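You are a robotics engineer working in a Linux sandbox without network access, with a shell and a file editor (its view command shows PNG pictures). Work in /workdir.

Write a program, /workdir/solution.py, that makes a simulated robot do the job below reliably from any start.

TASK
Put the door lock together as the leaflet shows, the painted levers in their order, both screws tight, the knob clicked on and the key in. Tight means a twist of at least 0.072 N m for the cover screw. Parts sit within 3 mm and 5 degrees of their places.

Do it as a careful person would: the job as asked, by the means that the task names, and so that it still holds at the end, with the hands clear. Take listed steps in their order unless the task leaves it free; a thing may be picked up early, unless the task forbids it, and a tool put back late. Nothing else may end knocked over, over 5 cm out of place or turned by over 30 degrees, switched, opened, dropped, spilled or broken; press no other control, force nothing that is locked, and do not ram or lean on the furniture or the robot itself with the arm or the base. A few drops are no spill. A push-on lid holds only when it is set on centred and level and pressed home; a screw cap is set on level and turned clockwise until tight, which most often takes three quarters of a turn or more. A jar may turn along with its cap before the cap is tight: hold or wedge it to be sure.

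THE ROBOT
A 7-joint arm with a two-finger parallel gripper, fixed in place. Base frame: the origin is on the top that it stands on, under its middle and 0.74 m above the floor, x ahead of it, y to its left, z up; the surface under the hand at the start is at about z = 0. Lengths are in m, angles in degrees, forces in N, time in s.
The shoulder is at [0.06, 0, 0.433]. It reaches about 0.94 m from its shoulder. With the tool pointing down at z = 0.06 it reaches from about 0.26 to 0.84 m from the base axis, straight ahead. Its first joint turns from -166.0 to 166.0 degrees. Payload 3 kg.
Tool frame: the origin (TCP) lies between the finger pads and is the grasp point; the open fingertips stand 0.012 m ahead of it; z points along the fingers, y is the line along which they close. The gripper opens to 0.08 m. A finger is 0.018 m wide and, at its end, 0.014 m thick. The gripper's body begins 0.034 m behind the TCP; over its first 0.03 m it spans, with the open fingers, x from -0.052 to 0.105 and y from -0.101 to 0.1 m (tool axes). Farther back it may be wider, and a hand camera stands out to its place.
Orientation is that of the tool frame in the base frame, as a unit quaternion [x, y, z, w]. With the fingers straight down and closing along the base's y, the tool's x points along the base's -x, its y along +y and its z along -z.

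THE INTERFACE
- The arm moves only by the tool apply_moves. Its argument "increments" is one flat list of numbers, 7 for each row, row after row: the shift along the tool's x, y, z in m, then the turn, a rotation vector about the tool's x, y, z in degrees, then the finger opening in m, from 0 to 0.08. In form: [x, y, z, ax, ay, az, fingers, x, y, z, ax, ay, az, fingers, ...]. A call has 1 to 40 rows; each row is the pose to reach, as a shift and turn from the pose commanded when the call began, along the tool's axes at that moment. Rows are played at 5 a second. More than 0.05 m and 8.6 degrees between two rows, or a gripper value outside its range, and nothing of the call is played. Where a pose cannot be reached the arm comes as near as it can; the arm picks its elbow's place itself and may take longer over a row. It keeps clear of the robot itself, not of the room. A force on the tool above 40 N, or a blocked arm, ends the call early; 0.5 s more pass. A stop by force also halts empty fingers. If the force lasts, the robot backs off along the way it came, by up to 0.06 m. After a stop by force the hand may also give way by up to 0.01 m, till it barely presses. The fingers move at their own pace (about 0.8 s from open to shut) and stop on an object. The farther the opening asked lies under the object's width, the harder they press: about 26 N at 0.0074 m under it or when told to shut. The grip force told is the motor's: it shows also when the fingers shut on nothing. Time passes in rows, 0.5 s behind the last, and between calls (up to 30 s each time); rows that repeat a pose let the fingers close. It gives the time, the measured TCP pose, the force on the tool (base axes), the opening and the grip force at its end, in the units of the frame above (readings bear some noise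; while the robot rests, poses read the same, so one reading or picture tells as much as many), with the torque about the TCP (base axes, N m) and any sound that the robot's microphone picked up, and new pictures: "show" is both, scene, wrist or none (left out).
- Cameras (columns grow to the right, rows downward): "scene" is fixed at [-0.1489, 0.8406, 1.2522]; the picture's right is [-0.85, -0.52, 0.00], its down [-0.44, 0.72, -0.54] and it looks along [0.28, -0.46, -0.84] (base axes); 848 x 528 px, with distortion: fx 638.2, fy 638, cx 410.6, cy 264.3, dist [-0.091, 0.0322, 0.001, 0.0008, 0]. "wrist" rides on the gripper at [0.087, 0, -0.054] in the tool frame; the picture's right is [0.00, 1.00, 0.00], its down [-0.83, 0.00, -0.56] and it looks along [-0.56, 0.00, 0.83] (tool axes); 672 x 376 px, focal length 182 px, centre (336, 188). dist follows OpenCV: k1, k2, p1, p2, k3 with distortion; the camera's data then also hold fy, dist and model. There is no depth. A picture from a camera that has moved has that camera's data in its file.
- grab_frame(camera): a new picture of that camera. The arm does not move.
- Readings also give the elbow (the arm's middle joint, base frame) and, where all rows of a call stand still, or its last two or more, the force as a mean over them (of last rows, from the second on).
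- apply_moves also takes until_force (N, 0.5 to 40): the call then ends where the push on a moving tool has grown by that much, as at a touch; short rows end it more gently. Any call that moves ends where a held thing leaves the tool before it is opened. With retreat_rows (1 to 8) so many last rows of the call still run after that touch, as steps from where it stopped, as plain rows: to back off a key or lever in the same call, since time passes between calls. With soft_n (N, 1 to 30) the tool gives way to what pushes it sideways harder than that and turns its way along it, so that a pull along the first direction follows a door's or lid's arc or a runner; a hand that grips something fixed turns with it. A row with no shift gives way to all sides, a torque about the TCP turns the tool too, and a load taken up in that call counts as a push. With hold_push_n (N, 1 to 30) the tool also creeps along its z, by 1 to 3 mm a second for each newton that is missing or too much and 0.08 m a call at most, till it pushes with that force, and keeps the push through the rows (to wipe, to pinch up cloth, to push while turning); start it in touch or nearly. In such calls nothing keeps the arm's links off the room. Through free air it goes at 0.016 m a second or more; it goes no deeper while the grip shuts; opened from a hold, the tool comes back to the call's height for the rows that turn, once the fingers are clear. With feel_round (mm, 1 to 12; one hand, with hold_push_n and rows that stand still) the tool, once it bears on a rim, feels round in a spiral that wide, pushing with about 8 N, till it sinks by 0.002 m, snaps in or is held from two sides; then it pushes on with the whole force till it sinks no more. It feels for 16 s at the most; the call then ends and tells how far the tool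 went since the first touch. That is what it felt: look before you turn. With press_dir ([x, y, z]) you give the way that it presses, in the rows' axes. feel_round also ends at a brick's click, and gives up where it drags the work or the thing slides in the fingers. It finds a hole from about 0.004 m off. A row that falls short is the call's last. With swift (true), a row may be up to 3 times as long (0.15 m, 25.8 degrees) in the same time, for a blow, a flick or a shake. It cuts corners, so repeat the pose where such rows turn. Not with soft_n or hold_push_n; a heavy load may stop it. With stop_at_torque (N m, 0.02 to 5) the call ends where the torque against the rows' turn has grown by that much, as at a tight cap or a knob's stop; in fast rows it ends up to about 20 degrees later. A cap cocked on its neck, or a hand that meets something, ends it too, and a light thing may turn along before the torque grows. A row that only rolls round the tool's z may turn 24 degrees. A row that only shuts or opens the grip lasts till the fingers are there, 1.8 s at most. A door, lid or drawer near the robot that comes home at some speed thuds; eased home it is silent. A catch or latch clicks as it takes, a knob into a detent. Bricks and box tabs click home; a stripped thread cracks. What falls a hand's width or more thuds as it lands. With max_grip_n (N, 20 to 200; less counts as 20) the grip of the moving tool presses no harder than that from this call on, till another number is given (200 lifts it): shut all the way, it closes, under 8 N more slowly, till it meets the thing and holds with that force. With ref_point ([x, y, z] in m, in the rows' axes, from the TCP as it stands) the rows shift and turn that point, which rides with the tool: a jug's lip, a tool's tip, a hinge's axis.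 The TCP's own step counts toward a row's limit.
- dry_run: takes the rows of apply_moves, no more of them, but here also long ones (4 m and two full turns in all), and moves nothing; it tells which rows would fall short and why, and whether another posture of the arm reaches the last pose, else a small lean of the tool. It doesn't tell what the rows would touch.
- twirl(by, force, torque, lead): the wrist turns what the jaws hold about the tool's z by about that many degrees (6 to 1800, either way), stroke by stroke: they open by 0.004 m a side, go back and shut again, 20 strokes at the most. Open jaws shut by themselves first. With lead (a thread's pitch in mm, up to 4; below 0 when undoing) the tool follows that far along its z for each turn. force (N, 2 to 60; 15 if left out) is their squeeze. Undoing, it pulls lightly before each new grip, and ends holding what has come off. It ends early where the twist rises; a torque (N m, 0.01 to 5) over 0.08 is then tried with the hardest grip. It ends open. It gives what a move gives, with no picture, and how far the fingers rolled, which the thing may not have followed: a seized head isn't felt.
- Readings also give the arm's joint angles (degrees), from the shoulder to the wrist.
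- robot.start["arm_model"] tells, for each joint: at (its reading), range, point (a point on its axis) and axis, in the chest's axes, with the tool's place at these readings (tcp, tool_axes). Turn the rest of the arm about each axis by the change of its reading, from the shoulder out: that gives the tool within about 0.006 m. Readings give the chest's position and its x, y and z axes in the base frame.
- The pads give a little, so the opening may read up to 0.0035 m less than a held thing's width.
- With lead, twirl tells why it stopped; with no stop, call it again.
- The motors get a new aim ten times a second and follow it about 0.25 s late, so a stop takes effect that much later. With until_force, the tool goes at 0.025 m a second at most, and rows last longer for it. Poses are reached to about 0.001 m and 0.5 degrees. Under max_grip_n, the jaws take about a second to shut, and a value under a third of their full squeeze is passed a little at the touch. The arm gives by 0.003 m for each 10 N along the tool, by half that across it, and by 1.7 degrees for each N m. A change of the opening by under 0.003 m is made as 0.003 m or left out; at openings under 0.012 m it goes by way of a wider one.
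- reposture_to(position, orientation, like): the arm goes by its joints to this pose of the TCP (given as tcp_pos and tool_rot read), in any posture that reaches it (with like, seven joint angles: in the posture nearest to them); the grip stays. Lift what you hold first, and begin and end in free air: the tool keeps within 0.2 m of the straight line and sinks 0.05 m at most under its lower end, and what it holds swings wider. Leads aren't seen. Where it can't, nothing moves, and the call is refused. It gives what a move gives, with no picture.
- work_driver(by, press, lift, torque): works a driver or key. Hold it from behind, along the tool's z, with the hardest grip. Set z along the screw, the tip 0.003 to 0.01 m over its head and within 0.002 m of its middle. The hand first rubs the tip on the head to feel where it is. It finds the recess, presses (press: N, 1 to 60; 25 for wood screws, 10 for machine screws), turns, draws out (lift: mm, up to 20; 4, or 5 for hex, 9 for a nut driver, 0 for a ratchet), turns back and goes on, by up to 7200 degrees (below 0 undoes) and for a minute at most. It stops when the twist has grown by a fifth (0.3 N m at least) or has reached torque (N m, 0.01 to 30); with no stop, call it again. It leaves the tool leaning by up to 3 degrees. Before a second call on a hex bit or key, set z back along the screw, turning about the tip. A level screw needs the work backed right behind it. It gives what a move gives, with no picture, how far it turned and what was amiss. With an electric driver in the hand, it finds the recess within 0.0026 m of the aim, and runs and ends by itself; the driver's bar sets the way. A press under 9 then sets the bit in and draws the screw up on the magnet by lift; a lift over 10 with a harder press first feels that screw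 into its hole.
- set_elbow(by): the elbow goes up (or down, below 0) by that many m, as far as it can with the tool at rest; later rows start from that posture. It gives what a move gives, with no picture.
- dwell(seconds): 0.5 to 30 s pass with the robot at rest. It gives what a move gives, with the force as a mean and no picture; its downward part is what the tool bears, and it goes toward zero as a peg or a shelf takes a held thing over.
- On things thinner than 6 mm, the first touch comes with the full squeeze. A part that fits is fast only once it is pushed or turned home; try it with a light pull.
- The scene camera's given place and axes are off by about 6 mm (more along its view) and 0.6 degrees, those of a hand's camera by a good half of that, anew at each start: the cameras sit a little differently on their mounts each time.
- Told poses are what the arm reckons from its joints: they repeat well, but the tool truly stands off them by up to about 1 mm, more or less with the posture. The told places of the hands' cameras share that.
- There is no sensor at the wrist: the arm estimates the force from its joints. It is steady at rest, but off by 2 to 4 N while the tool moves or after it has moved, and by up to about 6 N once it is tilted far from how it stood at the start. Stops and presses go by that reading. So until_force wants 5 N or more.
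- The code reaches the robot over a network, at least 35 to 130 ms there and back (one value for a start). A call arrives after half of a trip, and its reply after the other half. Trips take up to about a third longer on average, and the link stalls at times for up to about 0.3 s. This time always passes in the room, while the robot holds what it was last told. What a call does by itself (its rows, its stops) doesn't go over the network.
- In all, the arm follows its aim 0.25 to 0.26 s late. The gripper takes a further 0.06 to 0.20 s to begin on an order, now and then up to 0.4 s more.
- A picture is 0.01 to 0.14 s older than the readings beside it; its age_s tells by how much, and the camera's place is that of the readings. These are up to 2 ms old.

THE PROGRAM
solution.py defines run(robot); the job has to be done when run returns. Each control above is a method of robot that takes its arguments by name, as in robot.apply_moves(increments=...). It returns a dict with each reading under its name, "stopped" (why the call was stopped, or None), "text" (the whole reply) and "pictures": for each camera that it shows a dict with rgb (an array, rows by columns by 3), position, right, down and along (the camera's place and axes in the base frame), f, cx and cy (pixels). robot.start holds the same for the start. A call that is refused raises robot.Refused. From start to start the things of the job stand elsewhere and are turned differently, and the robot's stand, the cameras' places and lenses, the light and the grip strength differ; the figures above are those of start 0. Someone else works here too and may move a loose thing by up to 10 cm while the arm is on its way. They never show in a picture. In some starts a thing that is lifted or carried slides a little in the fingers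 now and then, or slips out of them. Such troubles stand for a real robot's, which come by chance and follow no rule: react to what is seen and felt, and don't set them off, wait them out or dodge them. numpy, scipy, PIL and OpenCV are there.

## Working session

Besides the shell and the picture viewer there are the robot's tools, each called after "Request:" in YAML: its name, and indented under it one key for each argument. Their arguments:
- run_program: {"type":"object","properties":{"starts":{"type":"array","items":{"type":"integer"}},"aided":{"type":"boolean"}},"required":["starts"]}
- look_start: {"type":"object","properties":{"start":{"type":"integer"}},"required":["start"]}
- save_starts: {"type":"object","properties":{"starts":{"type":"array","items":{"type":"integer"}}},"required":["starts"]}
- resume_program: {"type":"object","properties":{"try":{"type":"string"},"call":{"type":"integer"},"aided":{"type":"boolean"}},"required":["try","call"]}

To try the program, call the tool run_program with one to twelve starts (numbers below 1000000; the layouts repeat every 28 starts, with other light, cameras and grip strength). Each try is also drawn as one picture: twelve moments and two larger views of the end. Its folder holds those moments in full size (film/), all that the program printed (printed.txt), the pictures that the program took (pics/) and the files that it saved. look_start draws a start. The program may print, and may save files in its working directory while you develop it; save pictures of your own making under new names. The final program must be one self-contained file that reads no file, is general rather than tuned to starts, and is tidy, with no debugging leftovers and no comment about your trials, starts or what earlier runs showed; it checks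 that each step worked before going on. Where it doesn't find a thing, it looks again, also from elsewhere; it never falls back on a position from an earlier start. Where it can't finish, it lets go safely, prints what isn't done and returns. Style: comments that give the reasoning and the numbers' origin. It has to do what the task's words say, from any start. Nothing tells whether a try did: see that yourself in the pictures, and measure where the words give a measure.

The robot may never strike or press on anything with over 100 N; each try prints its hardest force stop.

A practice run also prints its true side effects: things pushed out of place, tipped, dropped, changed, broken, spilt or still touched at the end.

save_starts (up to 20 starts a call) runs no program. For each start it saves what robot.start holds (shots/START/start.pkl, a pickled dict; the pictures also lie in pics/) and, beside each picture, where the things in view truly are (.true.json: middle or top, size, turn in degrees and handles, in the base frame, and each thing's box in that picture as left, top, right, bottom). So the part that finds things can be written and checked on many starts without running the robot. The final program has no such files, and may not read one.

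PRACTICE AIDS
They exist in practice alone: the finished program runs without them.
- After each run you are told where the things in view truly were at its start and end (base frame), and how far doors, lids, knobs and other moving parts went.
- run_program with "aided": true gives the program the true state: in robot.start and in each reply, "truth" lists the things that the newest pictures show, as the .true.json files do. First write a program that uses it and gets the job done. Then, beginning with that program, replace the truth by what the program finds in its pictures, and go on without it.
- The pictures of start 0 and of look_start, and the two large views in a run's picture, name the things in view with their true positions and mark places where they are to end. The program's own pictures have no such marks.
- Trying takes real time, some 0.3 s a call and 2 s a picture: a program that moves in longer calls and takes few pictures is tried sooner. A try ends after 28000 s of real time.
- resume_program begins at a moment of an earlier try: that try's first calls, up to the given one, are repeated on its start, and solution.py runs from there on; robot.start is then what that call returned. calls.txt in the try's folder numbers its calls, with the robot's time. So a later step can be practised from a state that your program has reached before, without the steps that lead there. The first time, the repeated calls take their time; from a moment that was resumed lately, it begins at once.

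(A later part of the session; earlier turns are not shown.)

```bash
cd /workdir; cat src/k_hand.py src/l_job.py; cat dev/exp_lib.py dev/go_on.py
```

```text
# ----------------------------------------------------------------------------
# Handling one part: taking, carrying, fitting, dragging
# ----------------------------------------------------------------------------

# The parts have 0.3 to 0.7 mm of play. One that does not go in is tried again so far off (mm along
# the tool's x and y); mostly along x, which the slanting camera tells worst.
PECKS = ((0, 0), (0.8, 0), (-0.8, 0), (0, 0.8), (0, -0.8), (1.6, 0), (-1.6, 0))

# These go into a hole, or over a pin, of something fixed, so the arm can feel for it.
FELT_IN = ('key', 'spindle', 'rose', 'knob')


class Hand:
    def __init__(self, bench):
        self.bench, self.arm = bench, bench.arm
        self.name, self.hold, self.width, self.plainness = None, None, 0, 0
        self.way_out, self.failures = [], []

    def enter(self, posture, path, opening=None):
        """Go to the outer end of a path, if the controller will follow it in from there."""
        self.arm.travel(posture, self.bench.air_blocks())
        if opening is not None:
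            self.arm.set_fingers(opening)
        if not self.arm.can_follow(path[::-1]):
            raise NoWay('the arm would come too near its own body')

    def leave(self):
        """Back out to free air, the first stretch slowly."""
        way, self.way_out = self.way_out, []
        for number, T in enumerate(way):
            self.arm.line(T, 0.03 if number else 8 * MM)
            if self.arm.stopped and not self.holding():
                self.arm.line(T)

    def holding(self):
        """The opening reads up to 3.5 mm under a held part's width. A lost part is next sought under the hand."""
        if self.name and self.arm.width < max(self.width - 5 * MM, 1.2 * MM):
            T = self.arm.T @ self.hold
            self.bench.guesses[self.name] = raised(T, 10 - THINGS[self.name].foot(T) / MM)
            self.name, self.arm.load = None, np.zeros((0, 4))
        return self.name is not None

    def check_hold(self):
        if not self.holding():
            raise Setback('the part slipped out of the fingers')

    def set_hold(self, T):
        self.hold = inv(self.arm.T) @ T
        self.arm.load = np.c_[carry(self.hold, THINGS[self.name].samples[0][:60]), np.full(60, 2 * MM)]

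    def take(self, name, plan):
        arm, bench, thing = self.arm, self.bench, THINGS[name]
        T, others = bench.poses[name], bench.others(name)
        grip = inv(T) @ plan.path[0]
        doubted = any(length((failure - plan.path[0])[:3, 3]) < 15 * MM for failure in self.failures)
        self.failures.append(plan.path[0])
        self.enter(plan.posture, plan.path, plan.opening)
        self.way_out = plan.path[1:]
        for corner in plan.path[-2:0:-1]:
            arm.move(corner)

        # A last look from this posture takes out the arm's own error, and shows if the part has been moved meanwhile.
        view = arm.look()
        T, found = fit(thing, T, [view], [1.5, 1.5, 0.2, 0.1, 0.1, 0.01 if thing.spins == 2 else 2], None, others, 3)
        trace('standoff', name, found, T)
        if found < 0.22 and not doubted:
            raise Setback(f'the {name} is no longer where it was')

        # Where the fingertips have to go right down to what the part lies on, they feel for it.
        tool = T @ grip
        deeper = 2 * (hand_room(raised(tool, -0.8), plan.opening, bench.blocks(name)) < 0)
        arm.feel(between(tool, arm.aim, [0.15])[0], 8, 4 * MM) or arm.feel(raised(tool, -deeper))
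        trace('down', name, six(inv(tool) @ arm.T), deeper, bool(arm.stopped))
        if length((arm.T - tool)[:3, 3]) > 2.8 * MM:
            raise Setback(f'the fingers met something beside the {name}')
        arm.play([arm.aim] * 6, 0, max_grip_n=60)
        view = arm.look()
        trace('shut', name, arm.width / MM, plan.width / MM, arm.reply['grip_force'])
        if not max(plan.width - 4.5 * MM, 1.5 * MM) < arm.width < plan.width + 2.5 * MM:
            arm.set_fingers(plan.opening)
            raise Setback(f'the fingers did not shut on the {name}')

        # The pads have centred and squared the part; its height is still that of its support.
        T = pose(view.tool[:3, 1] * (inv(tool) @ view.tool)[1, 3]) @ T
        T, self.plainness = fit(thing, T, [view], [1.5, 1.5, 0.1, 0.5, 0.5, 0.01 if thing.spins == 2 else 3], None, others, 3)
        trace('held', name, self.plainness, T)
        self.name, self.width = name, max(arm.width, plan.width - MM)
        self.set_hold(T)
        bench.forget(name)
        self.failures.pop()
        self.way_out = [pose((corner - plan.path[0])[:3, 3]) @ arm.aim for corner in plan.path[1:]]
        self.leave()
        self.check_hold()

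    def watch(self):
        """Look at the part in the fingers, where it may have slid; gives the picture."""
        view = self.arm.look()
        self.check_hold()
        thing, T, y = THINGS[self.name], view.tool @ self.hold, view.tool[:3, 1]
        # One picture cannot tell a shift along the sight line. A part slides downward between
        # the pads and pivots on them, so every change is put down to those two motions.
        x = unit(np.cross(Z, y))
        frame = pose(spot(view.tool, 8 * MM * Z), np.c_[x, y, np.cross(x, y)])
        twist, swing = 0.01 if thing.spins == 2 else 1, thing.radius / (4 * MM)
        found = fit(thing, T, [view], [0.05, 0.3, 0.6, 0.2, 0.5, twist], frame, reach=2.5)[::-1]
        first_found = found[0]  # trace
        if found[0] < 0.85 * self.plainness:
            slides = grid([0], [0], np.arange(-3, 14, 1.5), [0], 3 * np.arange(-(swing // 3), swing // 3 + 1), [0])
            shown, guesses = view.edge_points(thing, T)[::2], frame @ nudge(slides) @ inv(frame) @ T
            merits = [Match(view, thing, guess, shown, 2).weights.sum() for guess in guesses] if len(shown) else [0]
            slid = max((fit(thing, guess, [view], [0.15, 0.3, 1, 0.5, swing / 4, twist], frame, reach=3)[::-1]
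                        for guess in guesses[np.argsort(merits)[-8:]]), key=first)
            found = slid if slid[0] > found[0] + 0.1 else found
        self.plainness = max(self.plainness, found[0])
        trace('watch', self.name, first_found, found[0], six(inv(frame) @ found[1] @ inv(T) @ frame), found[1])
        self.set_hold(found[1])
        return view

    def let_go(self, T):
        """Open by 3 mm, which is all the room there is in the case, and note the part as lying at T."""
        name, arm = self.name, self.arm
        arm.set_fingers(self.width + 3.5 * MM)
        self.name, arm.load = None, np.zeros((0, 4))
        self.bench.note(name, T)

    def carry_to(self, setting):
        """Carry the part to the free air over a place; tells whether the arm found a way."""
        try:
            self.enter(setting.posture, [raised(setting.place.T @ inv(self.hold), setting.drop), tool_pose(setting.posture)])
        except NoWay:
            self.arm.refused.append(setting.posture)
            return False
        finally:
            self.check_hold()
        self.way_out = [self.arm.aim]
        return True

    def lay_down(self, setting):
        arm, place = self.arm, setting.place.T
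        arm.move(raised(place @ inv(self.hold), 25))
        self.watch()
        arm.feel(raised(place @ inv(self.hold), -3), step=2.5 * MM)
        self.check_hold()
        self.let_go(arm.T @ self.hold)
        arm.set_fingers(self.width + 12 * MM)
        self.leave()

    def sight(self, case):
        """Where the case is, as seen in the same picture as the held part."""
        view = self.watch()
        others = self.bench.others('case') + [(THINGS[self.name], view.tool @ self.hold)]
        case, found = fit(THINGS['case'], case, [view], [1, 1, 0.7, 0.02, 0.02, 0.3], None, others, 3)
        trace('sight', found, six(inv(self.bench.poses['case']) @ case))
        return case

    def insert(self, setting):
        """Lower the part into its seat and let go. Gives the case's pose as seen from there."""
        arm, bench, name = self.arm, self.bench, self.name
        thing, step, case = THINGS[name], STEPS[name], bench.poses['case']
        seat = inv(case) @ setting.place.T
        if name in SCREWS:
            # Halfway between the hole in the cover and that in the post.
            hole = spot(inv(case) @ bench.poses['cover'] @ inv(STEPS['cover'].seat), seat[:3, 3])
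            seat = pose((hole - seat[:3, 3]) * [0.5, 0.5, 0]) @ seat

        def height():
            """How far the part's highest-standing corner is from home."""
            return (carry(arm.T @ self.hold, thing.corners) - carry(case @ seat, thing.corners))[:, 2].max() / MM

        arm.move(raised(case @ seat @ inv(self.hold), step.hover + 16))
        case, fast = self.sight(case), name != 'knob'
        for peck in PECKS:
            drops = np.arange(0, step.drop + 1.1, 0.5)
            free = hand_room(raised(case @ seat @ inv(self.hold), drops), self.width, bench.blocks() + STAND) > -0.5 * MM
            if not free.any():
                raise Setback(f'the {name} has slid too far in the fingers')
            drop = max(drops[free.argmax()], 0)
            arm.move(raised(case @ seat @ inv(self.hold), step.hover), 5 * MM)
            case = self.sight(case)
            goal = pose(rot(2, yaw_of(arm.T)) @ [*peck, 0] * MM) @ case @ seat @ inv(self.hold)
            arm.move(raised(goal, step.hover), still=1)
            arm.feel(raised(goal, drop - 1.5))
            self.check_hold()
            trace('peck', name, peck, drop, height(), bool(arm.stopped), arm.T @ self.hold)
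            # The knob is a push fit, which takes up to 24 N; it is on only once it has been heard to snap.
            if name in FELT_IN and (height() > drop + step.slack or not fast):
                fast = fast or 'snap' in arm.heard()
                arm.press([arm.aim] * 5, 24 if name == 'knob' else 8, feel_round=3)
                fast = fast or 'snap' in arm.heard()
                arm.line(raised(goal, (arm.T - goal)[2, 3] / MM), MM)
                arm.feel(raised(goal, drop - 1.5))
                trace('felt', name, height(), fast, arm.T @ self.hold)
            self.watch()
            if fast and height() < max(drop, setting.drop) + step.slack:
                self.way_out = [raised(arm.T, 35), raised(arm.T, max(112 - arm.T[2, 3] / MM, 60))]
                self.let_go(case @ seat @ inv(step.aside))
                return case
            arm.move(raised(arm.T, max(step.hover - (arm.T - goal)[2, 3] / MM, 0)), 5 * MM)
        raise Setback(f'the {name} would not go into its seat')

    def drag(self, name, plan):
        arm, bench = self.arm, self.bench
        above_end, behind_end, end, start, behind_start, above_start = plan.path
        self.failures.append(start)
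        self.enter(plan.posture, plan.path, 0)
        self.way_out = [behind_start, above_start]
        arm.move(behind_start)
        arm.feel(start @ pose(-4 * MM * Z), 8, 4 * MM) or arm.feel(raised(start, -4))
        trace('touch', name, six(inv(start) @ arm.T), bool(arm.stopped))
        if length((arm.T - start)[:3, 3]) > 4.5 * MM:
            raise Setback(f'the fingers met something on their way to the {name}')
        shift = end @ inv(start)
        arm.press([arm.aim] * 3 + list(along([arm.aim, shift @ arm.aim], 8 * MM)), 8)
        trace('dragged', name, six(inv(end) @ arm.T), arm.stopped, shift @ bench.poses[name])
        bench.note(name, pose((arm.T - start)[:3, 3] * [1, 1, 0]) @ bench.poses[name])
        self.way_out = [pose((corner - end)[:3, 3]) @ arm.T for corner in (behind_end, above_end)]
        self.leave()
# ----------------------------------------------------------------------------
# The job
# ----------------------------------------------------------------------------

class Job:
    def __init__(self, robot):
        self.arm = Arm(robot)
        self.bench = Bench(self.arm)
        self.hand = Hand(self.bench)
        self.tight = []

    def get_bearings(self):
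        """Find the tall things from high above, calibrate the camera on the case, then look for the parts."""
        arm, bench = self.arm, self.bench
        views = bench.ring_of_views()
        arm.mount = mount_from_pads(views)
        for view in views:
            view.remount(arm.mount)
        bench.wood = bench_hue(views)
        for _ in range(3):
            bench.weigh(views)
            if bench.find_fixtures():
                break
            known = 'case' in bench.poses and 'leaflet' in bench.poses
            views += bench.look_over(spread_over(bench.workplace(300), 0.06), 0.5, 2) if known else bench.ring_of_views()
        else:
            raise NotFound('the case and the things that stand round it were not all found')
        bench.unknown_height = 80
        rim = carry(bench.poses['case'], grid([-80, 0, 100], [-60, 0, 60], [RIM + 1]) * MM)
        arm.mount, case = calibrate(bench.look_over(rim, 0.22, 6, ['case']), arm.mount, bench.poses['case'])
        bench.note('case', THINGS['case'].levelled(case))
        bench.survey(bench.workplace(300))
        bench.unknown_height = 60
        trace('survey', six(case), {n[:6]: round(float(m), 2) for n, m in bench.merits.items()})

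    def misfit(self, name, case):
        """How far a part is from its seat, as a share of what is allowed: 2 mm and 3.5 degrees.

        The task allows 3 mm and 5 degrees. The cover has to be within 1 mm for the screws to pass.
        """
        thing = THINGS[name]
        offsets = inv(case @ STEPS[name].seat @ thing.twins) @ thing.upright_twin(self.bench.poses[name])
        if name == 'cover':
            holes = level(POSTS, 0) * MM
            return length((carry(offsets[0], holes) - holes) * [1, 1, 0.5]).max() / MM
        angle = tilt_of(offsets[0]) if thing.spins == 2 else length(turn_of(offsets)).min()
        return max(length(spot(offsets[0], thing.middle) - thing.middle) / (2 * MM), angle / 3.5)

    def check_seat(self, name, case):
        """On the way out, look from two places whether the part sits."""
        arm, bench, hand = self.arm, self.bench, self.hand
        arm.move(hand.way_out.pop(0), 8 * MM)
        views = [arm.look()]
        hand.leave()
        sidesteps = pose(rot(2, yaw_of(arm.T) + np.array([180, 130, 230, 90, 270])) @ X * 0.06) @ arm.aim
        for T in sidesteps[hand_room(sidesteps, arm.opening, bench.blocks() + STAND) > 2.9 * MM][:1]:
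            arm.line(T)
        views.append(arm.look())
        twist = 0.01 if THINGS[name].spins == 2 else 3
        T, found = fit(THINGS[name], bench.poses[name], views, [1.5, 1.5, 0.5, 0.5, 0.5, twist], None, bench.others(name))
        bench.note(name, bench.poses['case'] @ inv(case) @ T)
        trace('check', name, found, self.misfit(name, bench.poses['case']), six(inv(case @ STEPS[name].seat) @ T), T)
        return found > 0.25 and self.misfit(name, bench.poses['case']) < 1

    def advance(self, name, waiting=()):
        """One move toward having a part in the lock, or out of the way of those waiting. Tells whether it is in."""
        bench, hand = self.bench, self.hand
        bench.locate(name)
        if not waiting and self.misfit(name, bench.poses['case']) < 1.25:
            return True
        planner = Planner(bench, name)
        blockers = [other for other in planner.lying_on() if other not in waiting]
        if not blockers:
            plan, places = planner.next_move(hand.failures, bool(waiting))
            if plan is None:
                raise Setback(f'the hand cannot get at the {name}')
            trace('plan', name, plan.cost, plan.width / MM, plan.opening / MM, plan.in_the_way, places and places[0].in_lock, six(inv(planner.T) @ plan.path[0] @ pose(R=FINGERS_DOWN)))
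            blockers = [other for other in plan.in_the_way if other not in waiting]
        if blockers:
            return self.advance(blockers[0], (*waiting, name))
        if places is None:
            hand.drag(name, plan)
            return False
        hand.take(name, plan)
        hand.watch()
        for _ in range(3):
            setting = planner.setting(inv(hand.hold), hand.width, places)
            if setting and hand.carry_to(setting):
                if setting.place.in_lock:
                    return self.check_seat(name, hand.insert(setting))
                hand.lay_down(setting)
                return False
        raise Setback(f'the {name} cannot be set down as it is held')

    def free_hand(self):
        """After a setback: back out, and lay down on the bench whatever is still held."""
        hand = self.hand
        for _ in range(3):
            try:
                hand.leave()
                if not hand.holding():
                    self.arm.line(raised(self.arm.aim, max(112 - self.arm.T[2, 3] / MM, 0)))
                    return
                self.bench.guesses[hand.name] = self.arm.T @ hand.hold
                planner = Planner(self.bench, hand.name)
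                setting = planner.setting(inv(hand.hold), hand.width, planner.free_places(True))
                if setting and hand.carry_to(setting):
                    hand.lay_down(setting)
            except Setback as setback:
                print(f'While freeing the hand: {setback}.')
        if hand.holding():
            hand.way_out = [self.arm.aim]
            self.arm.feel(raised(self.arm.aim, -self.arm.aim[2, 3] / MM), step=4 * MM)
            hand.let_go(self.arm.T @ hand.hold)
            hand.leave()

    def persist(self, action, name, tries):
        """Repeat an action until it reports success."""
        setbacks = 0
        for _ in range(3 * tries):
            try:
                if action(name):
                    return
            except Setback as setback:
                print(f'{name}: {setback}.')
                self.free_hand()
                setbacks += 3 if isinstance(setback, NotFound) else 1
                if setbacks >= tries:
                    break
        raise Setback(f'no way on with the {name}')

    def tighten(self, name):
        """Turn a screw in by its head, to 0.1 N m (0.072 is asked). Its pitch is 0.8 mm."""
        arm, bench, hand = self.arm, self.bench, self.hand
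        grip = at(z=12.5) @ pose(FINGERTIP * Z, FINGERS_DOWN)
        planner = Planner(bench, name)
        setting = planner.setting(grip, 20 * MM, planner.seats())
        if setting is None:
            raise Setback(f'the hand cannot get at the {name}')
        tool = setting.place.T @ grip
        hand.enter(setting.posture, [tool, tool_pose(setting.posture)], 20 * MM)
        hand.way_out = [arm.aim]
        arm.move(raised(tool, 20))
        view = arm.look()
        case, _ = fit(THINGS['case'], bench.poses['case'], [view], [1, 1, 0.7, 0.02, 0.02, 0.3], None, bench.others('case'), 3)
        arm.feel(case @ inv(bench.poses['case']) @ tool, step=3 * MM)
        start = arm.T[2, 3]
        for _ in range(3):
            arm.note(arm.robot.twirl(by=1080, force=25, torque=0.1, lead=0.8))
            trace('twirl', name, arm.stopped, arm.reply.get('fingers rolled'), (start - arm.T[2, 3]) / MM)
            if arm.stopped:
                break
        tight = 'torque asked' in str(arm.stopped)
        arm.aim, arm.opening = arm.T, 20 * MM
        hand.way_out = [raised(arm.T, 20), raised(arm.T, 60)]
        hand.leave()
        if not tight:
            raise Setback(f'the {name} did not come tight')
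        bench.note(name, raised(setting.place.T, -4.5))
        return True

    def assemble(self):
        self.get_bearings()
        for name in STEPS:
            self.hand.failures = []
            self.persist(self.advance, name, 5)
            self.bench.fitted.append(name)
            trace('FITTED', name)
            # The cover would turn along with a single screw, so both go in before either is tightened.
            for screw in SCREWS if name == SCREWS[-1] else ():
                self.persist(self.tighten, screw, 2)
                self.tight.append(screw)


def run(robot):
    job = Job(robot)
    try:
        job.assemble()
    except (Setback, robot.Refused) as setback:
        job.free_hand()
        left = [f'fit the {name}' for name in STEPS if name not in job.bench.fitted]
        left += [f'tighten the {name}' for name in SCREWS if name not in job.tight]
        print(f'Stopped: {setback}. Not done: {", ".join(left)}.')
    else:
        print('The lock is put together.')
import pickle, os, sys, builtins, time, traceback
np.set_printoptions(precision=1, suppress=True, linewidth=170)
def six(T): return np.r_[T[:3,3]*1000,turn_of(T)]
def fmt(x):
    if isinstance(x,(float,np.floating)): return round(float(x),2)
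    if isinstance(x,np.ndarray): return '['+' '.join('%g'%(round(float(v),1)+0) for v in x.ravel())+']'
    return x
def print(*a):
    with open('dbg.txt','a') as f: builtins.print(DEV['robot'].n,*map(fmt,a),file=f)
LIMIT=600; DEV={}; T0=time.time()
def trace(*a):
    a=list(a)
    if getattr(a[-1],'shape',0)==(4,4):
        with open('log.pkl','ab') as f: pickle.dump(dict(tag=a[0],n=DEV['robot'].n,name=a[1],T=a[-1]),f)
        a[-1:]=['vs',versus(a[1],a[-1],DEV['robot'].truth)]
    if a[0] in('FITTED','survey'):
        import resource
        a+=['t=%d cpu=%d sim=%d mem=%d'%(time.time()-T0,time.process_time(),DEV['job'].arm.reply['clock'],resource.getrusage(0).ru_maxrss/1000)]; j=DEV['job']; b=j.bench
        pickle.dump(dict(poses=b.poses,guesses=b.guesses,fitted=b.fitted,wood=b.wood,mount=j.arm.mount,tight=j.tight,opening=j.arm.opening),open('state%d.pkl'%DEV['robot'].n,'wb'))
    print(*a)
class Proxy:
    def __init__(s,r): s.r=r; s.start=r.start; s.Refused=r.Refused; s.n=0; s.truth={}; s.eat(r.start)
    def eat(s,r):
        k=0
        for t in r.get('truth',[]):
            if t['name'].endswith('screw'): k+=1; s.truth['screw%d'%k]=t
            s.truth[t['name']]=t
    def __getattr__(s,name):
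        def f(**k):
            d={a:(np.round(b,3).tolist() if a in('position','press_dir') else np.round(b).astype(int).tolist() if a=='like' else (len(b)//7,np.round(np.array(b[-7:])*[1e3,1e3,1e3,1,1,1,1e3],1).tolist()) if a=='increments' else b) for a,b in k.items() if a!='orientation'}
            with open('trace.txt','a') as o:
                t=time.time()
                try: r=getattr(s.r,name)(**k)
                except s.Refused as e: o.write(f'REFUSED {name} {d} {e}\n'); raise
                s.n+=1; s.eat(r)
                o.write(f"{s.n} {time.time()-t:.1f}s {name} {d} -> "+(f"t={r['clock']} p={r['tcp_pos']} F={r['ft_force']} w={r['gripper_width']} q={np.round(r['joint angles']).astype(int).tolist()} {r['stopped'] or ''} {' '.join(l for l in r['text'].splitlines() if 'heard' in l or 'short' in l or 'went' in l)}" if 'tcp_pos' in r else r['text'][:300])+'\n')
            return r
        return f
_look=Arm.look
def look(self):
    v=_look(self); j=DEV['job']
    with open('log.pkl','ab') as f: pickle.dump(dict(tag='look',n=DEV['robot'].n,tool=v.tool,opening=v.opening,mount=self.mount,f=v.f,c=v.centre+.5,poses=j.bench.poses,name=j.hand.name,hold=j.hand.hold,truth=DEV['robot'].truth,q=self.q,png=cv2.imencode('.png',v.rgb)[1]),f)
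    return v
Arm.look=look
_init=Job.__init__
def init(self,robot): DEV['job']=self; _init(self,robot)
Job.__init__=init
def guarded(f):
    def run(robot):
        import signal,threading
        def late(*a): raise KeyboardInterrupt('watchdog')
        signal.signal(signal.SIGALRM,late); signal.alarm(LIMIT)
        t=threading.Timer(LIMIT+60,lambda:os._exit(1)); t.daemon=True; t.start()
        DEV['robot']=Proxy(robot); cv2.setNumThreads(1)
        try: f(DEV['robot'])
        except BaseException: print(traceback.format_exc())
        signal.alarm(0); t.cancel()
    return run
TN={'follower':'follower','deadbolt':'deadbolt','snib':'snib','spring':'latch spring','latch bolt':'latch bolt','cover':'lock cover','keep':'bolt keep','key':'door key','spindle':'square spindle','rose':'knob rose','knob':'oval door knob','first screw':'cover screw','second screw':'cover screw'}
for c in ('red','blue','yellow','green','orange'): TN[c+' lever']=c+'-painted lock lever'
def versus(n,T,truth):
    t=truth.get(TN.get(n)); m=spot(T,THINGS[n].middle)
    if t is None: return np.zeros(0)
    if 'screw' in n: t=min((truth[k] for k in truth if k.startswith('screw') or k=='cover screw'),key=lambda t:length(m-t['centre']))
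    per={'spindle':90,'knob':180,'spring':180,'rose':1e-3}.get(n,1e-3 if 'screw' in n else 360)
    return np.r_[(m-t['centre'])*1000,wrap(yaw_of(T)-t.get('yaw',0),per),0 if n=='spring' else tilt_of(T)-t.get('tilt',0)]
_persist=Job.persist
def persist(self,action,name,tries):
    try: _persist(self,action,name,min(tries,TRIES))
    except Exception as e:
        print('GAVE UP',name,e if isinstance(e,Setback) else traceback.format_exc())
        try: self.free_hand()
        except Exception: print(traceback.format_exc())
        if name=='cover' or action.__name__=='x': raise
Job.persist=persist
TRIES=3; LIMIT=2700
run=guarded(run)
```

```bash
cd /workdir; cat src/b_kinematics.py src/g_search.py
```

```text
# ----------------------------------------------------------------------------
# The arm's kinematics and outline
# ----------------------------------------------------------------------------

# Link lengths and joint ranges as robot.start["arm_model"] gives them, written
# for the posture in which all readings are zero (the arm points straight up).
SHOULDER = np.array([0.06, 0.0, 0.433])
UPPER_ARM = np.array([0.0825, 0.0, 0.316])
FOREARM = np.array([-0.0825, 0.0, 0.384])
WRIST_TO_TCP = np.array([-0.088, 0.0, 0.207])
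RANGES = np.array([[-164, 164], [-99, 99], [-164, 164], [6, 174], [-164, 164], [-33, 120], [-209, 119]], float)
FINGERS_DOWN = np.diag([-1.0, 1.0, -1.0])
FINGERTIP = 12 * MM

# The robot's own stand: its plate (which overhangs the bench), the foot under
# it, the base, and the column of the first joint.
STAND = [block(np.eye(4), *corners) for corners in (
    ((-200, -200, 70), (160, 200, 100)), ((-115, -115, 0), (115, 115, 70), True),
    ((-100, -98, 100), (135, 98, 240)), ((-5, -65, 240), (125, 65, 500)),
    ((-200, -200, 100), (-110, 200, 1500)))]


def links(q):
    """Frames of the upper arm, the forearm, the wrist and the tool for joint angles (... x 7)."""
    q = np.asarray(q, float)
    R3 = rot(2, q[..., 0]) @ rot(1, q[..., 1]) @ rot(2, q[..., 2])
    R4 = R3 @ rot(1, q[..., 3])
    R5 = R4 @ rot(2, q[..., 4])
    R6 = R5 @ rot(1, q[..., 5])
    wrist = SHOULDER + R3 @ UPPER_ARM + R4 @ FOREARM
    return (pose(SHOULDER, R3), pose(wrist, R5), pose(wrist, R6),
            pose(wrist + R6 @ WRIST_TO_TCP, R6 @ rot(2, q[..., 6])))


def tool_pose(q):
    return links(q)[3]


def slack(q):
    """Degrees left to the nearest end of a joint's range."""
    return np.minimum(q - RANGES[:, 0], RANGES[:, 1] - q).min(-1)


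def postures(T, step=8.0):
    """All postures that reach a tool pose, in closed form for a series of last joint angles."""
    q7 = np.arange(RANGES[6, 0] + 4, RANGES[6, 1], step)
    R6 = T[:3, :3] @ rot(2, -q7)
    reach = T[:3, 3] - R6 @ WRIST_TO_TCP - SHOULDER
    a, b = length(UPPER_ARM), length(FOREARM)
    found = []
    with np.errstate(invalid='ignore', divide='ignore'):
        bend = np.arccos((length(reach) ** 2 - a * a - b * b) / (2 * a * b))
        q4 = np.degrees(bend + np.arctan2(*UPPER_ARM[::2]) - np.arctan2(*FOREARM[::2]))
        u = rot(1, -q4) @ UPPER_ARM + FOREARM
        w = np.einsum('nji,nj->ni', R6, reach)
        roll = np.degrees(np.arcsin(-w[:, 1] / u[:, 0]))
        for q5 in (roll, wrap(180 - roll)):
            q6 = wrap(np.degrees(np.arctan2(u[:, 0] * np.cos(np.radians(q5)), u[:, 2]) - np.arctan2(w[:, 0], w[:, 2])))
            M = R6 @ rot(1, -q6) @ rot(2, -q5) @ rot(1, -q4)
            for s in (1, -1):
                q1 = np.degrees(np.arctan2(s * M[:, 1, 2], s * M[:, 0, 2]))
                q3 = np.degrees(np.arctan2(s * M[:, 2, 1], -s * M[:, 2, 0]))
                found.append(np.stack([q1, s * tilt_of(M), q3, q4, q5, q6, q7], 1))
    q = np.concatenate(found)
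    return q[slack(q) > 0]


def follow(q, path):
    """Postures (steps x n x 7) along tool poses, by the least joint motion, as the controller moves."""
    q, out = np.array(q, float), []
    for T in path:
        for _ in range(2):
            upper, fore, wrist, tool = links(q)
            axes = np.stack([np.broadcast_to(Z, (len(q), 3)), rot(2, q[:, 0]) @ Y, upper[:, :3, 2], upper[:, :3, 1],
                             fore[:, :3, 2], fore[:, :3, 1], tool[:, :3, 2]], 1)
            pivots = np.stack([upper[:, :3, 3]] * 3 + [spot(upper, UPPER_ARM)] + [wrist[:, :3, 3]] * 2
                              + [tool[:, :3, 3]], 1)
            J = np.concatenate([np.cross(axes, tool[:, None, :3, 3] - pivots), axes], 2)
            error = np.c_[T[:3, 3] - tool[:, :3, 3], np.radians(turn_of(T @ inv(tool)))]
            q = q + np.degrees(J @ np.linalg.solve(np.swapaxes(J, 1, 2) @ J + 1e-5 * np.eye(6), error[..., None]))[..., 0]
        out.append(q)
    return np.array(out)


def spheres(*groups):
    """Spheres (x, y, z, radius) from groups of coordinates in mm."""
    return np.concatenate([grid(*(np.atleast_1d(v) for v in group)) for group in groups]) * MM


# The links and the hand as spheres, sized from pictures of the robot.
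LINK_SPHERES = (
    spheres((82, [-50, 50], 316, 62)),
    spheres((0, 0, [-290, -220], 60), (0, 40, -170, 50), (0, 85, [-120, -60], 44), (0, 78, 0, 58)),
    spheres((0, 0, 0, 56), (-88, 0, [-40, 5, 50], 48)))
PALM_SPHERES = spheres(
    ([-12, 12], np.linspace(-92, 92, 14), -42, 8), (0, np.linspace(-82, 82, 7), [-62, -104], 24),
    (0, [-66, 66], -130, 30), (95, [-8, 8], -66, 21), (40, 0, -90, 12), (62, 0, -80, 12),
    (-41, [-7, 7], [-52, -72], 13))


def finger_spheres(opening):
    one = spheres(([-5.5, 0, 5.5], [4, 10.5], [8, 0], 4), ([-5, 5], 13, -11, 6), ([-5, 5], 19, -22, 7))
    one[:, 1] += opening / 2
    return np.concatenate([one, one * [1, -1, 1, 1]])


@lru_cache(None)
def finger_skin(opening, half_width=9):
    """Both fingers' outsides as small spheres, for work in tight places. Behind the pads the fingers thicken."""
    xs, rings = np.linspace(1.2 - half_width, half_width - 1.2, 6), []
    for z in (7, 3, -1, -6, -11, -16, -21, -26, -32):
        ys = np.linspace(1.2, np.interp(z, [-26, -6], [27, 14.3]) - 1.2, 5)
        rings += [(xs, ys[[0, -1]], z, 1.2), (xs[[0, -1]], ys[1:-1], z, 1.2)]
    one = spheres((xs, np.linspace(1.2, 13.1, 5), 10.8, 1.2), *rings) + [0, opening / 2, 0, 0]
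    return np.concatenate([one, one * [1, -1, 1, 1]])


def hand_spheres(opening):
    return np.concatenate([PALM_SPHERES, finger_spheres(opening)])


def clearance(q, hand, blocks):
    """Least distance of the arm and the hand's spheres to the blocks, the stand and the shoulder."""
    groups = LINK_SPHERES + (hand,)
    points = np.concatenate([carry(T, s[:, :3]) for T, s in zip(links(q), groups)], -2)
    radii = np.concatenate([s[:, 3] for s in groups])
    n = len(LINK_SPHERES[0])
    least = gap(points, radii, blocks + STAND)
    for side, drop in ((-0.065, 0), (0.065, 0), (-0.04, 0.09), (0.04, 0.09)):
        bulge = SHOULDER + rot(2, q[..., 0]) @ np.array([0, side, -drop])
        least = np.minimum(least, (length(points[..., n:, :] - bulge[..., None, :]) - radii[n:]).min(-1) - 0.06)
    return least


def plan_route(start, goal, hand, blocks, margin, rng):
    """Postures between which the joints can run straight with the margin kept (a two-tree random search).

    Near either end, which may itself be closer to something, the margin grows with the tool's way.
    """
    ends = np.array([start, goal])
    end_room = clearance(ends, hand, blocks) - 1.5 * MM
    end_points = tool_pose(ends)[:, :3, 3]

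    def free_share(a, b):
        """How much of the way from a to b is free."""
        f = np.linspace(0, 1, int(np.abs((b - a) * [1, 1, 0.7, 0.7, 0.4, 0.4, 0.25]).sum() / 2.5) + 3)
        q = a + f[:, None] * (b - a)
        away = length(tool_pose(q)[:, None, :3, 3] - end_points)
        hit = clearance(q, hand, blocks) < np.minimum(margin, (end_room + 0.15 * away).min(1))
        return f[max(hit.argmax() - 2, 0)] if hit.any() else 1.0

    if free_share(start, goal) == 1:
        return [start, goal]
    for height in end_points[:, 2].max() + np.array([0, 0.03, 0.07, 0.12, 0.18, 0.26]):
        raised = [follow([q], pose(np.linspace(0, height - z, 5)[1:, None] * Z) @ tool_pose(q))[-1, 0]
                  for q, z in zip(ends, end_points[:, 2]) if height > z + 5 * MM]
        route = [start, *raised, goal]
        if all(slack(q) > 2 for q in raised) and all(free_share(a, b) == 1 for a, b in zip(route, route[1:])):
            return route
    trees = [[[start]], [[goal]]]
    for attempt in range(300):
        grown, other = trees[attempt % 2], trees[1 - attempt % 2]
        # Samples lean back and open the elbow, which lifts the hand over the bench.
        sample = start + rng.uniform(-0.1, 1.1) * (goal - start) + rng.normal(0, 6 + attempt / 3, 7)
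        sample[1] *= rng.uniform(0, 1)
        sample[3] -= rng.uniform(0, 30)
        sample = np.clip(sample, RANGES[:, 0] + 6, RANGES[:, 1] - 6)
        branch = min(grown, key=lambda way: length(way[-1] - sample))
        share = free_share(branch[-1], sample)
        if share == 0:
            continue
        branch = branch + [branch[-1] + share * (sample - branch[-1])]
        grown.append(branch)
        meeting = min(other, key=lambda way: length(way[-1] - branch[-1]))
        if free_share(branch[-1], meeting[-1]) == 1:
            way = (branch + meeting[::-1])[::1 if attempt % 2 == 0 else -1]
            route, i = [way[0]], 0
            while i < len(way) - 1:
                i = next(j for j in range(len(way) - 1, i, -1) if j == i + 1 or free_share(way[i], way[j]) == 1)
                route.append(way[i])
            return route
    return None
# ----------------------------------------------------------------------------
# Searching pictures for a thing whose pose is not known
# ----------------------------------------------------------------------------

COLOURS = ('grey', 'brass', 'red', 'blue', 'yellow', 'green', 'orange', 'wood', 'striped')

# Drawings, lettering and coils look like small parts, so all edges within these outlines are left out.
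PATTERNED = {'leaflet': grid(np.linspace(-216, 216, 20), np.linspace(-6, 311, 15), [0]) * MM,
           'cover': grid([-56, -21], [-53, -42], [2.5]) * MM, 'spring': 1.08 * THINGS['spring'].corners}


def hues(rgb):
    """log(red / green) and log(green / blue): the same in light and shade."""
    logs = np.log(cv2.GaussianBlur(rgb.astype(np.float32), (0, 0), 0.7) + 10)
    return logs[..., :2] - logs[..., 1:]


def stripes(rgb):
    """How strongly light and dark alternate all over a patch of 5 x 5 pixels, as on a spring's coils."""
    light, patch = np.log(rgb.sum(-1, dtype=np.float32) + 60), np.ones((5, 5))
    ripple = cv2.morphologyEx(light, cv2.MORPH_CLOSE, patch) - cv2.morphologyEx(light, cv2.MORPH_OPEN, patch)
    return cv2.morphologyEx(ripple, cv2.MORPH_OPEN, patch)


def bench_hue(views):
    """The hue of the wooden bench. Colours are told against it, which takes out the camera's cast."""
    found = np.concatenate([hues(view.rgb)[view.clear][::20] for view in views])
    return np.median(found[np.abs(found.sum(1) - 0.6) < 0.3], 0)


class Evidence:
    """A picture's colour classes, and its sharp edges as far as no known thing accounts for them."""

    def __init__(self, view, wood):
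        self.view = view
        a, b = np.moveaxis(hues(view.rgb) - wood, -1, 0)
        glare = (view.smooth[..., 0] > 240) & (view.smooth[..., 1] > 228)
        grey = (a + b < -0.22) & (a > -0.6) & (b > -0.62)
        classes = (grey, (b > 0.21) & (np.abs(a) < 0.35) | glare, (a > 0.33) & (b < 0.08), (a < -0.42) & (b < -0.58),
                   (b > 0.35) & (a < 0.1) & (a > -0.35), (a < -0.55) & (b > -0.3), (a > 0.1) & (b > 0.13), ~grey,
                   stripes(view.rgb) > 0.12)
        self.colours = sum(found.ravel().astype(np.uint16) << bit for bit, found in enumerate(classes))

        # An edge's direction is kept as a complex number of twice its angle,
        # so that clutter, which runs every way, adds up to nothing.
        image = cv2.GaussianBlur(view.rgb.astype(np.float32), (0, 0), 0.6)
        slopes = cv2.Sobel(image, -1, 1, 0, scale=1 / 8) + 1j * cv2.Sobel(image, -1, 0, 1, scale=1 / 8)
        doubled = (slopes * slopes).sum(-1) + 1e-6
        strength, across = np.sqrt(np.abs(doubled)), np.sqrt(doubled / np.abs(doubled))
        pixels, step = np.stack(np.indices(strength.shape)[::-1], -1), np.stack([across.real, across.imag], -1)
        ridge = (strength >= sample(strength, pixels + step)) & (strength > sample(strength, pixels - step))
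        plain = ridge * view.clear * np.clip((strength / (length(image) + 60) - 0.018) / 0.03, 0, 1)
        self.pixels = np.flatnonzero(plain)
        self.edges = (plain * across * across).ravel()[self.pixels].astype(np.complex64)
        self.owners, self.unrest = {}, None

    def forget(self, name):
        if self.owners.pop(name, np.False_).any():
            self.unrest = None

    def explain(self, name, T, others):
        """Put the edges along a thing's own down to that thing."""
        thing, drawn = THINGS[name], np.zeros(self.view.clear.shape, np.uint8)
        if self.view.shows(self.view.project(carry(T, thing.points[::7]))).any():
            shown = self.view.edge_points(thing, T, others)
            ends = thing.points[shown, None] + thing.steps[shown, None] * np.array([[-0.5], [0.5]])
            cv2.polylines(drawn, self.view.project(carry(T, ends)).round().astype(np.int32), False, 1, 3)
        if name in PATTERNED:
            rim = carry(T, PATTERNED[name])
            rim = rim[carry(inv(self.view.T), rim)[:, 2] > 0.02]
            if len(rim):
                cv2.fillConvexPoly(drawn, cv2.convexHull(self.view.project(rim).astype(np.int32)), 1)
        if drawn.any():
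            self.owners[name], self.unrest = drawn.ravel()[self.pixels] > 0, None

    def busy(self, least):
        """The pixels next to open edges of that strength."""
        if self.unrest is None:
            self.unrest = (100 * np.abs(self.open_edges(2))).astype(np.uint8)
        return self.unrest >= 100 * least

    def open_edges(self, blur):
        free = ~np.any([np.zeros(len(self.pixels), bool), *self.owners.values()], 0)
        image = np.zeros(self.view.clear.shape + (2,), np.float32)
        image.view(np.complex64).ravel()[self.pixels[free]] = self.edges[free] * (2.5 * blur)
        return cv2.GaussianBlur(image, (0, 0), blur).view(np.complex64).ravel()

    def index(self, x, y, z):
        """Pixel numbers for camera coordinates, and whether the picture shows them."""
        (rows, columns), scale = self.view.clear.shape, self.view.f / np.maximum(z, 1e-3)
        u = np.clip(x * scale + columns / 2, 0, columns - 1).astype(np.int32)
        pixels = np.clip(y * scale + rows / 2, 0, rows - 1).astype(np.int32) * columns + u
        return pixels, self.view.clear.ravel()[pixels]

    def has(self, colour, pixels):
        return (self.colours[pixels] >> COLOURS.index(colour)) & 1


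class Search:
    """Poses are drawn at random through pixels of the thing's colour; the best are then varied and sifted."""

    def __init__(self, bench, name):
        self.thing, self.evidence, self.rng = THINGS[name], bench.evidence, bench.rng
        self.others, self.blocks = bench.others(name), bench.blocks(name) + STAND
        # Key and spindle stand in holes of the pin block, which its outline leaves out.
        self.solids = bench.blocks(name, 'pin block') + STAND

    def view_weights(self, points):
        """How much each picture counts for a point: the five nearest that show it."""
        weights = np.zeros((len(self.evidence), len(points)), np.float32)
        for weight, picture in zip(weights, self.evidence):
            view = picture.view
            shown = np.flatnonzero(view.shows(view.project(points)))
            weight[shown] = ~shadowed(view.eye, points[shown], self.blocks) / length(points[shown] - view.eye)
        weights[weights < np.sort(weights, 0)[-5:][0]] = 0
        return weights / (weights.sum(0) + 1)

    def sight_lines(self, area):
        """Rays through pixels of the right colour next to open edges."""
        lines = []
        height = min((self.thing.rests[0] @ self.thing.tops[2].mean(0))[2], 0.02 if self.thing.loose else 1)
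        for picture in self.evidence:
            view = picture.view
            pixels = np.flatnonzero(picture.busy(0.12))
            pixels = self.rng.permutation(pixels[picture.has(self.thing.colour, pixels) > 0])[:len(pixels) // 3 + 300]
            v, u = np.divmod(pixels, view.clear.shape[1])
            rays = np.c_[(np.c_[u, v] - view.centre) / view.f, np.ones(len(u))] @ view.T[:3, :3].T
            rays = rays[unit(rays)[:, 2] < -0.25]
            rays /= -rays[:, 2:]
            ends = view.eye + rays * (view.eye[2] - height)
            inside = gap(ends[:, None], 0, [area]) < 0
            rays, ends = rays[inside], ends[inside]
            lines.append(np.c_[np.tile(view.eye, (len(rays), 1)), rays, ends])
        # Busy spots are thinned out, so that they do not crowd out a small part.
        lines = np.concatenate(lines)
        _, cell, crowd = np.unique(np.floor(lines[:, 6:8] / 0.01) @ [1, 1000], return_inverse=True, return_counts=True)
        return lines[self.rng.random(len(lines)) < 25 / crowd[cell], :6]

    def guesses(self, lines, count):
        """Poses that put a point of the thing on a sight line: flat on the bench, or raised and free to tilt."""
        thing, rng = self.thing, self.rng
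        lines, rest = lines[rng.integers(len(lines), size=count)], rng.integers(len(thing.rests), size=count)
        free = thing.loose & (rng.random(count) < 0.6)
        R = rot(2, rng.uniform(0, 360, count)) @ thing.rests[rest]
        anchors = np.einsum('nij,nj->ni', R, thing.swatches(thing.rests, 48)[rest, rng.integers(48, size=count)])
        height = anchors[:, 2] - thing.foot(pose(R=thing.rests))[rest] + free * rng.triangular(0, 12, 62, count) * MM
        points = lines[:, :3] + lines[:, 3:] * (lines[:, 2] - height)[:, None]
        return pose(points - anchors, R), points, free

    def scores(self, poses, weights, samples, swatches, blur):
        """Agreement in edges (up to about 1) plus agreement in colour (up to 0.5)."""
        thing, total = self.thing, np.zeros(len(poses))
        points, steps, left, right, sharp = (a[:samples].T.astype(np.float32) for a in thing.samples)
        tops = thing.swatches(poses, swatches).transpose(0, 2, 1).astype(np.float32)
        for weight, picture in zip(weights, self.evidence):
            seen = np.flatnonzero(weight)
            edges = picture.open_edges(blur) if len(seen) else None
            for some in (seen[start:start + 1000] for start in range(0, len(seen), 1000)):
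                local = (inv(picture.view.T) @ poses[some]).astype(np.float32)
                R, shift = local[:, :3, :3].transpose(1, 0, 2), local[:, :3, 3:].transpose(1, 0, 2)
                eyes = -(R * shift).sum(0)
                a, b = eyes @ left > (points * left).sum(0), eyes @ right > (points * right).sum(0)
                (x, y, z), (dx, dy, dz) = R @ points + shift, R @ steps
                pixels, shown = picture.index(x, y, z)
                due = (a != b) | a & (sharp > 0)
                du, dv, edge = dx * z - x * dz, dy * z - y * dz, edges[pixels]
                agree = (edge.real * (dv * dv - du * du) - 2 * edge.imag * du * dv) / (du * du + dv * dv + 1e-9)
                shown &= due
                score = (np.clip(agree, -0.3, 1) * shown).sum(1) / (0.6 * shown.sum(1) + 0.4 * due.sum(1) + 2)
                pixels, shown = picture.index(*((local[:, :3, :3] @ tops[some]).transpose(1, 0, 2) + shift))
                score += 0.5 * (picture.has(thing.colour, pixels) * shown).sum(1) / (0.6 * shown.sum(1) + 0.4 * swatches)
                total[some] += weight[some] * score
        return total

    def oddness(self, poses):
        """A deduction for poses that sink into something, float, or are not the right way up."""
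        thing = self.thing
        if not thing.loose:
            return np.zeros(len(poses))
        sunk = gap(carry(poses, thing.inner[:12])[..., None, :], 0, self.solids, 0.0) < -1.5 * MM
        floating = gap(carry(poses, thing.samples[0][:120]), 0, self.blocks, 15 * MM)
        floating = np.minimum(floating, thing.foot(poses))
        return (0.5 * sunk.mean(1) + 0.02 * np.maximum(floating / MM - 2.5, 0)
                + 0.05 * np.minimum(tilt_of(poses) / 60, 1) * (thing.spins != 0))

    def varied(self, poses, free, size):
        """The poses, each moved by about so many mm; now and then turned half round, as parts look alike that way."""
        thing, count = self.thing, len(poses)
        half = (thing.high - thing.low) / 2 / MM
        motion = self.rng.normal(size=(count, 6)) * size * self.rng.uniform(0.2, 1, (count, 1))
        motion[:, 3:] = np.degrees(motion[:, 3:] / np.sqrt(half @ half - half * half + 25))
        motion *= self.rng.random((count, 6)) < 0.7
        spin = np.degrees(motion[:, 2] * MM / thing.radius) * ~free + 180 * (self.rng.random(count) < 0.06)
        motion[~free, 2:] = 0
        flipped = thing.loose & (self.rng.random(count) < 0.1)
        motion[flipped, 3:] = 180 * np.eye(3)[self.rng.integers(3, size=flipped.sum())]
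        poses = pose(spot(poses, thing.middle) + motion[:, :3] * MM,
                     rot(2, spin) @ poses[:, :3, :3] @ turn(motion[:, 3:])) @ pose(-thing.middle)
        foot = thing.foot(poses)
        poses[:, 2, 3] -= np.where(free, np.minimum(foot, 0), foot)
        return poses

    def distinct(self, poses, scores, count):
        """The best poses, leaving out those that nearly repeat a better one."""
        order = np.argsort(-scores)[:count * 8]
        marks = carry(poses[order], self.thing.samples[0][:6])
        kept, open_ = [], np.ones(len(order), bool)
        while open_.any() and len(kept) < count:
            kept.append(open_.argmax())
            open_ &= length(marks - marks[kept[-1]]).mean(1) > 2 * MM + 0.08 * self.thing.radius
        return order[kept]

    def votes(self, points, weights):
        """For each point, how well the pictures agree on the thing's colour and an open edge there."""
        votes = np.full(len(points), 1e-3)
        for weight, picture in zip(weights, self.evidence):
            if weight.any():
                pixels = picture.index(*carry(inv(picture.view.T), points).T)[0]
                votes += weight * picture.has(self.thing.colour, pixels) * picture.busy(0.08)[pixels]
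        return votes ** 3

    def sites(self, area, count):
        """Small areas round the spots where most is left unexplained."""
        lines, found = self.sight_lines(area), []
        if len(lines):
            points = self.guesses(lines, 20000)[1]
            votes = self.votes(points, self.view_weights(points))
            points = self.rng.choice(points, 1000, p=votes / votes.sum())
            apart = length(points[:, None] - points)
            crowd = (apart < 15 * MM).sum(1)
            while crowd.any() and len(found) < count:
                found.append(around(points[crowd.argmax()], 50))
                crowd = crowd * (apart[crowd.argmax()] > 50 * MM)
        return found

    def run(self, area):
        """Likely poses within an area, the best first."""
        lines, count = self.sight_lines(area), 30000 if area.half[0] > 0.15 else 10000
        if not len(lines):
            return []
        poses, points, free = self.guesses(lines, count)
        weights = self.view_weights(points)
        votes = self.votes(points, weights)
        kept = self.rng.choice(count, count // 2, p=votes / votes.sum())
        poses = pose(points[kept], rot(2, self.rng.uniform(0, 360, len(kept)))) @ pose(-points[kept]) @ poses[kept]
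        weights, free = weights[:, kept], free[kept]
        size = 2 + 0.15 * self.thing.radius / MM
        blur = float(np.clip(size / 5, 1.2, 3.5))
        scores = self.scores(poses, weights, 48, 16, blur)
        kept = np.argsort(-scores)[:1200]
        poses, weights, free = poses[kept], weights[:, kept], free[kept]
        scores = scores[kept] - 0.4 * self.oddness(poses)
        for step, keep in enumerate((250, 180, 120, 80, 55, 40, 28, 20, 14, 10, 8, 8)):
            kept, brood = self.distinct(poses, scores, keep), 8 + 2 * step
            poses, weights, free = poses[kept], weights[:, kept], free[kept]
            if step in (3, 7):
                weights = self.view_weights(carry(poses, self.thing.swatches(poses, 6)).reshape(-1, 3))
                weights = weights.reshape(len(weights), -1, 6).sum(-1)
                weights[weights < np.sort(weights, 0)[-5:][0]] = 0
                weights /= np.maximum(weights.sum(0), 3)
            family = np.repeat(np.arange(len(poses)), brood)
            young = self.varied(poses[family], free[family], max(size * 0.76 ** step, 0.8))
            young[::brood] = poses
            scores = self.scores(young, weights[:, family], 70 + 20 * step, 24 + 2 * step, max(blur * 0.88 ** step, 1))
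            best = scores.reshape(-1, brood).argmax(1) + np.arange(len(poses)) * brood
            poses, scores = young[best], scores[best] - self.oddness(young[best]) * min(0.4 + 0.15 * step, 1)
        return [poses[i] for i in self.distinct(poses, scores, 4)]

    def judge(self, T):
        """Fit a pose finely; gives its merit (about 1 if it is right, under 0.7 if not) and the pose."""
        thing = self.thing
        weights = self.view_weights(carry(T, thing.swatches(T, 8))).sum(1)
        weights[weights < np.sort(weights)[-5:][0]] = 0
        views = [picture.view for picture, weight in zip(self.evidence, weights) if weight]
        spread = [3, 3, 3, 6, 6, 6] if thing.loose else [5, 5, 0.5, 0.1, 0.1, 3]
        T, found = fit(thing, T, views, spread, others=self.others, reach=3)
        score = self.scores(T[None], weights[:, None] / max(weights.sum(), 1e-6), 300, 48, 1)[0]
        return (0.6 if len(views) > 1 else 0.3) * (score + found) - self.oddness(T[None])[0], T
```

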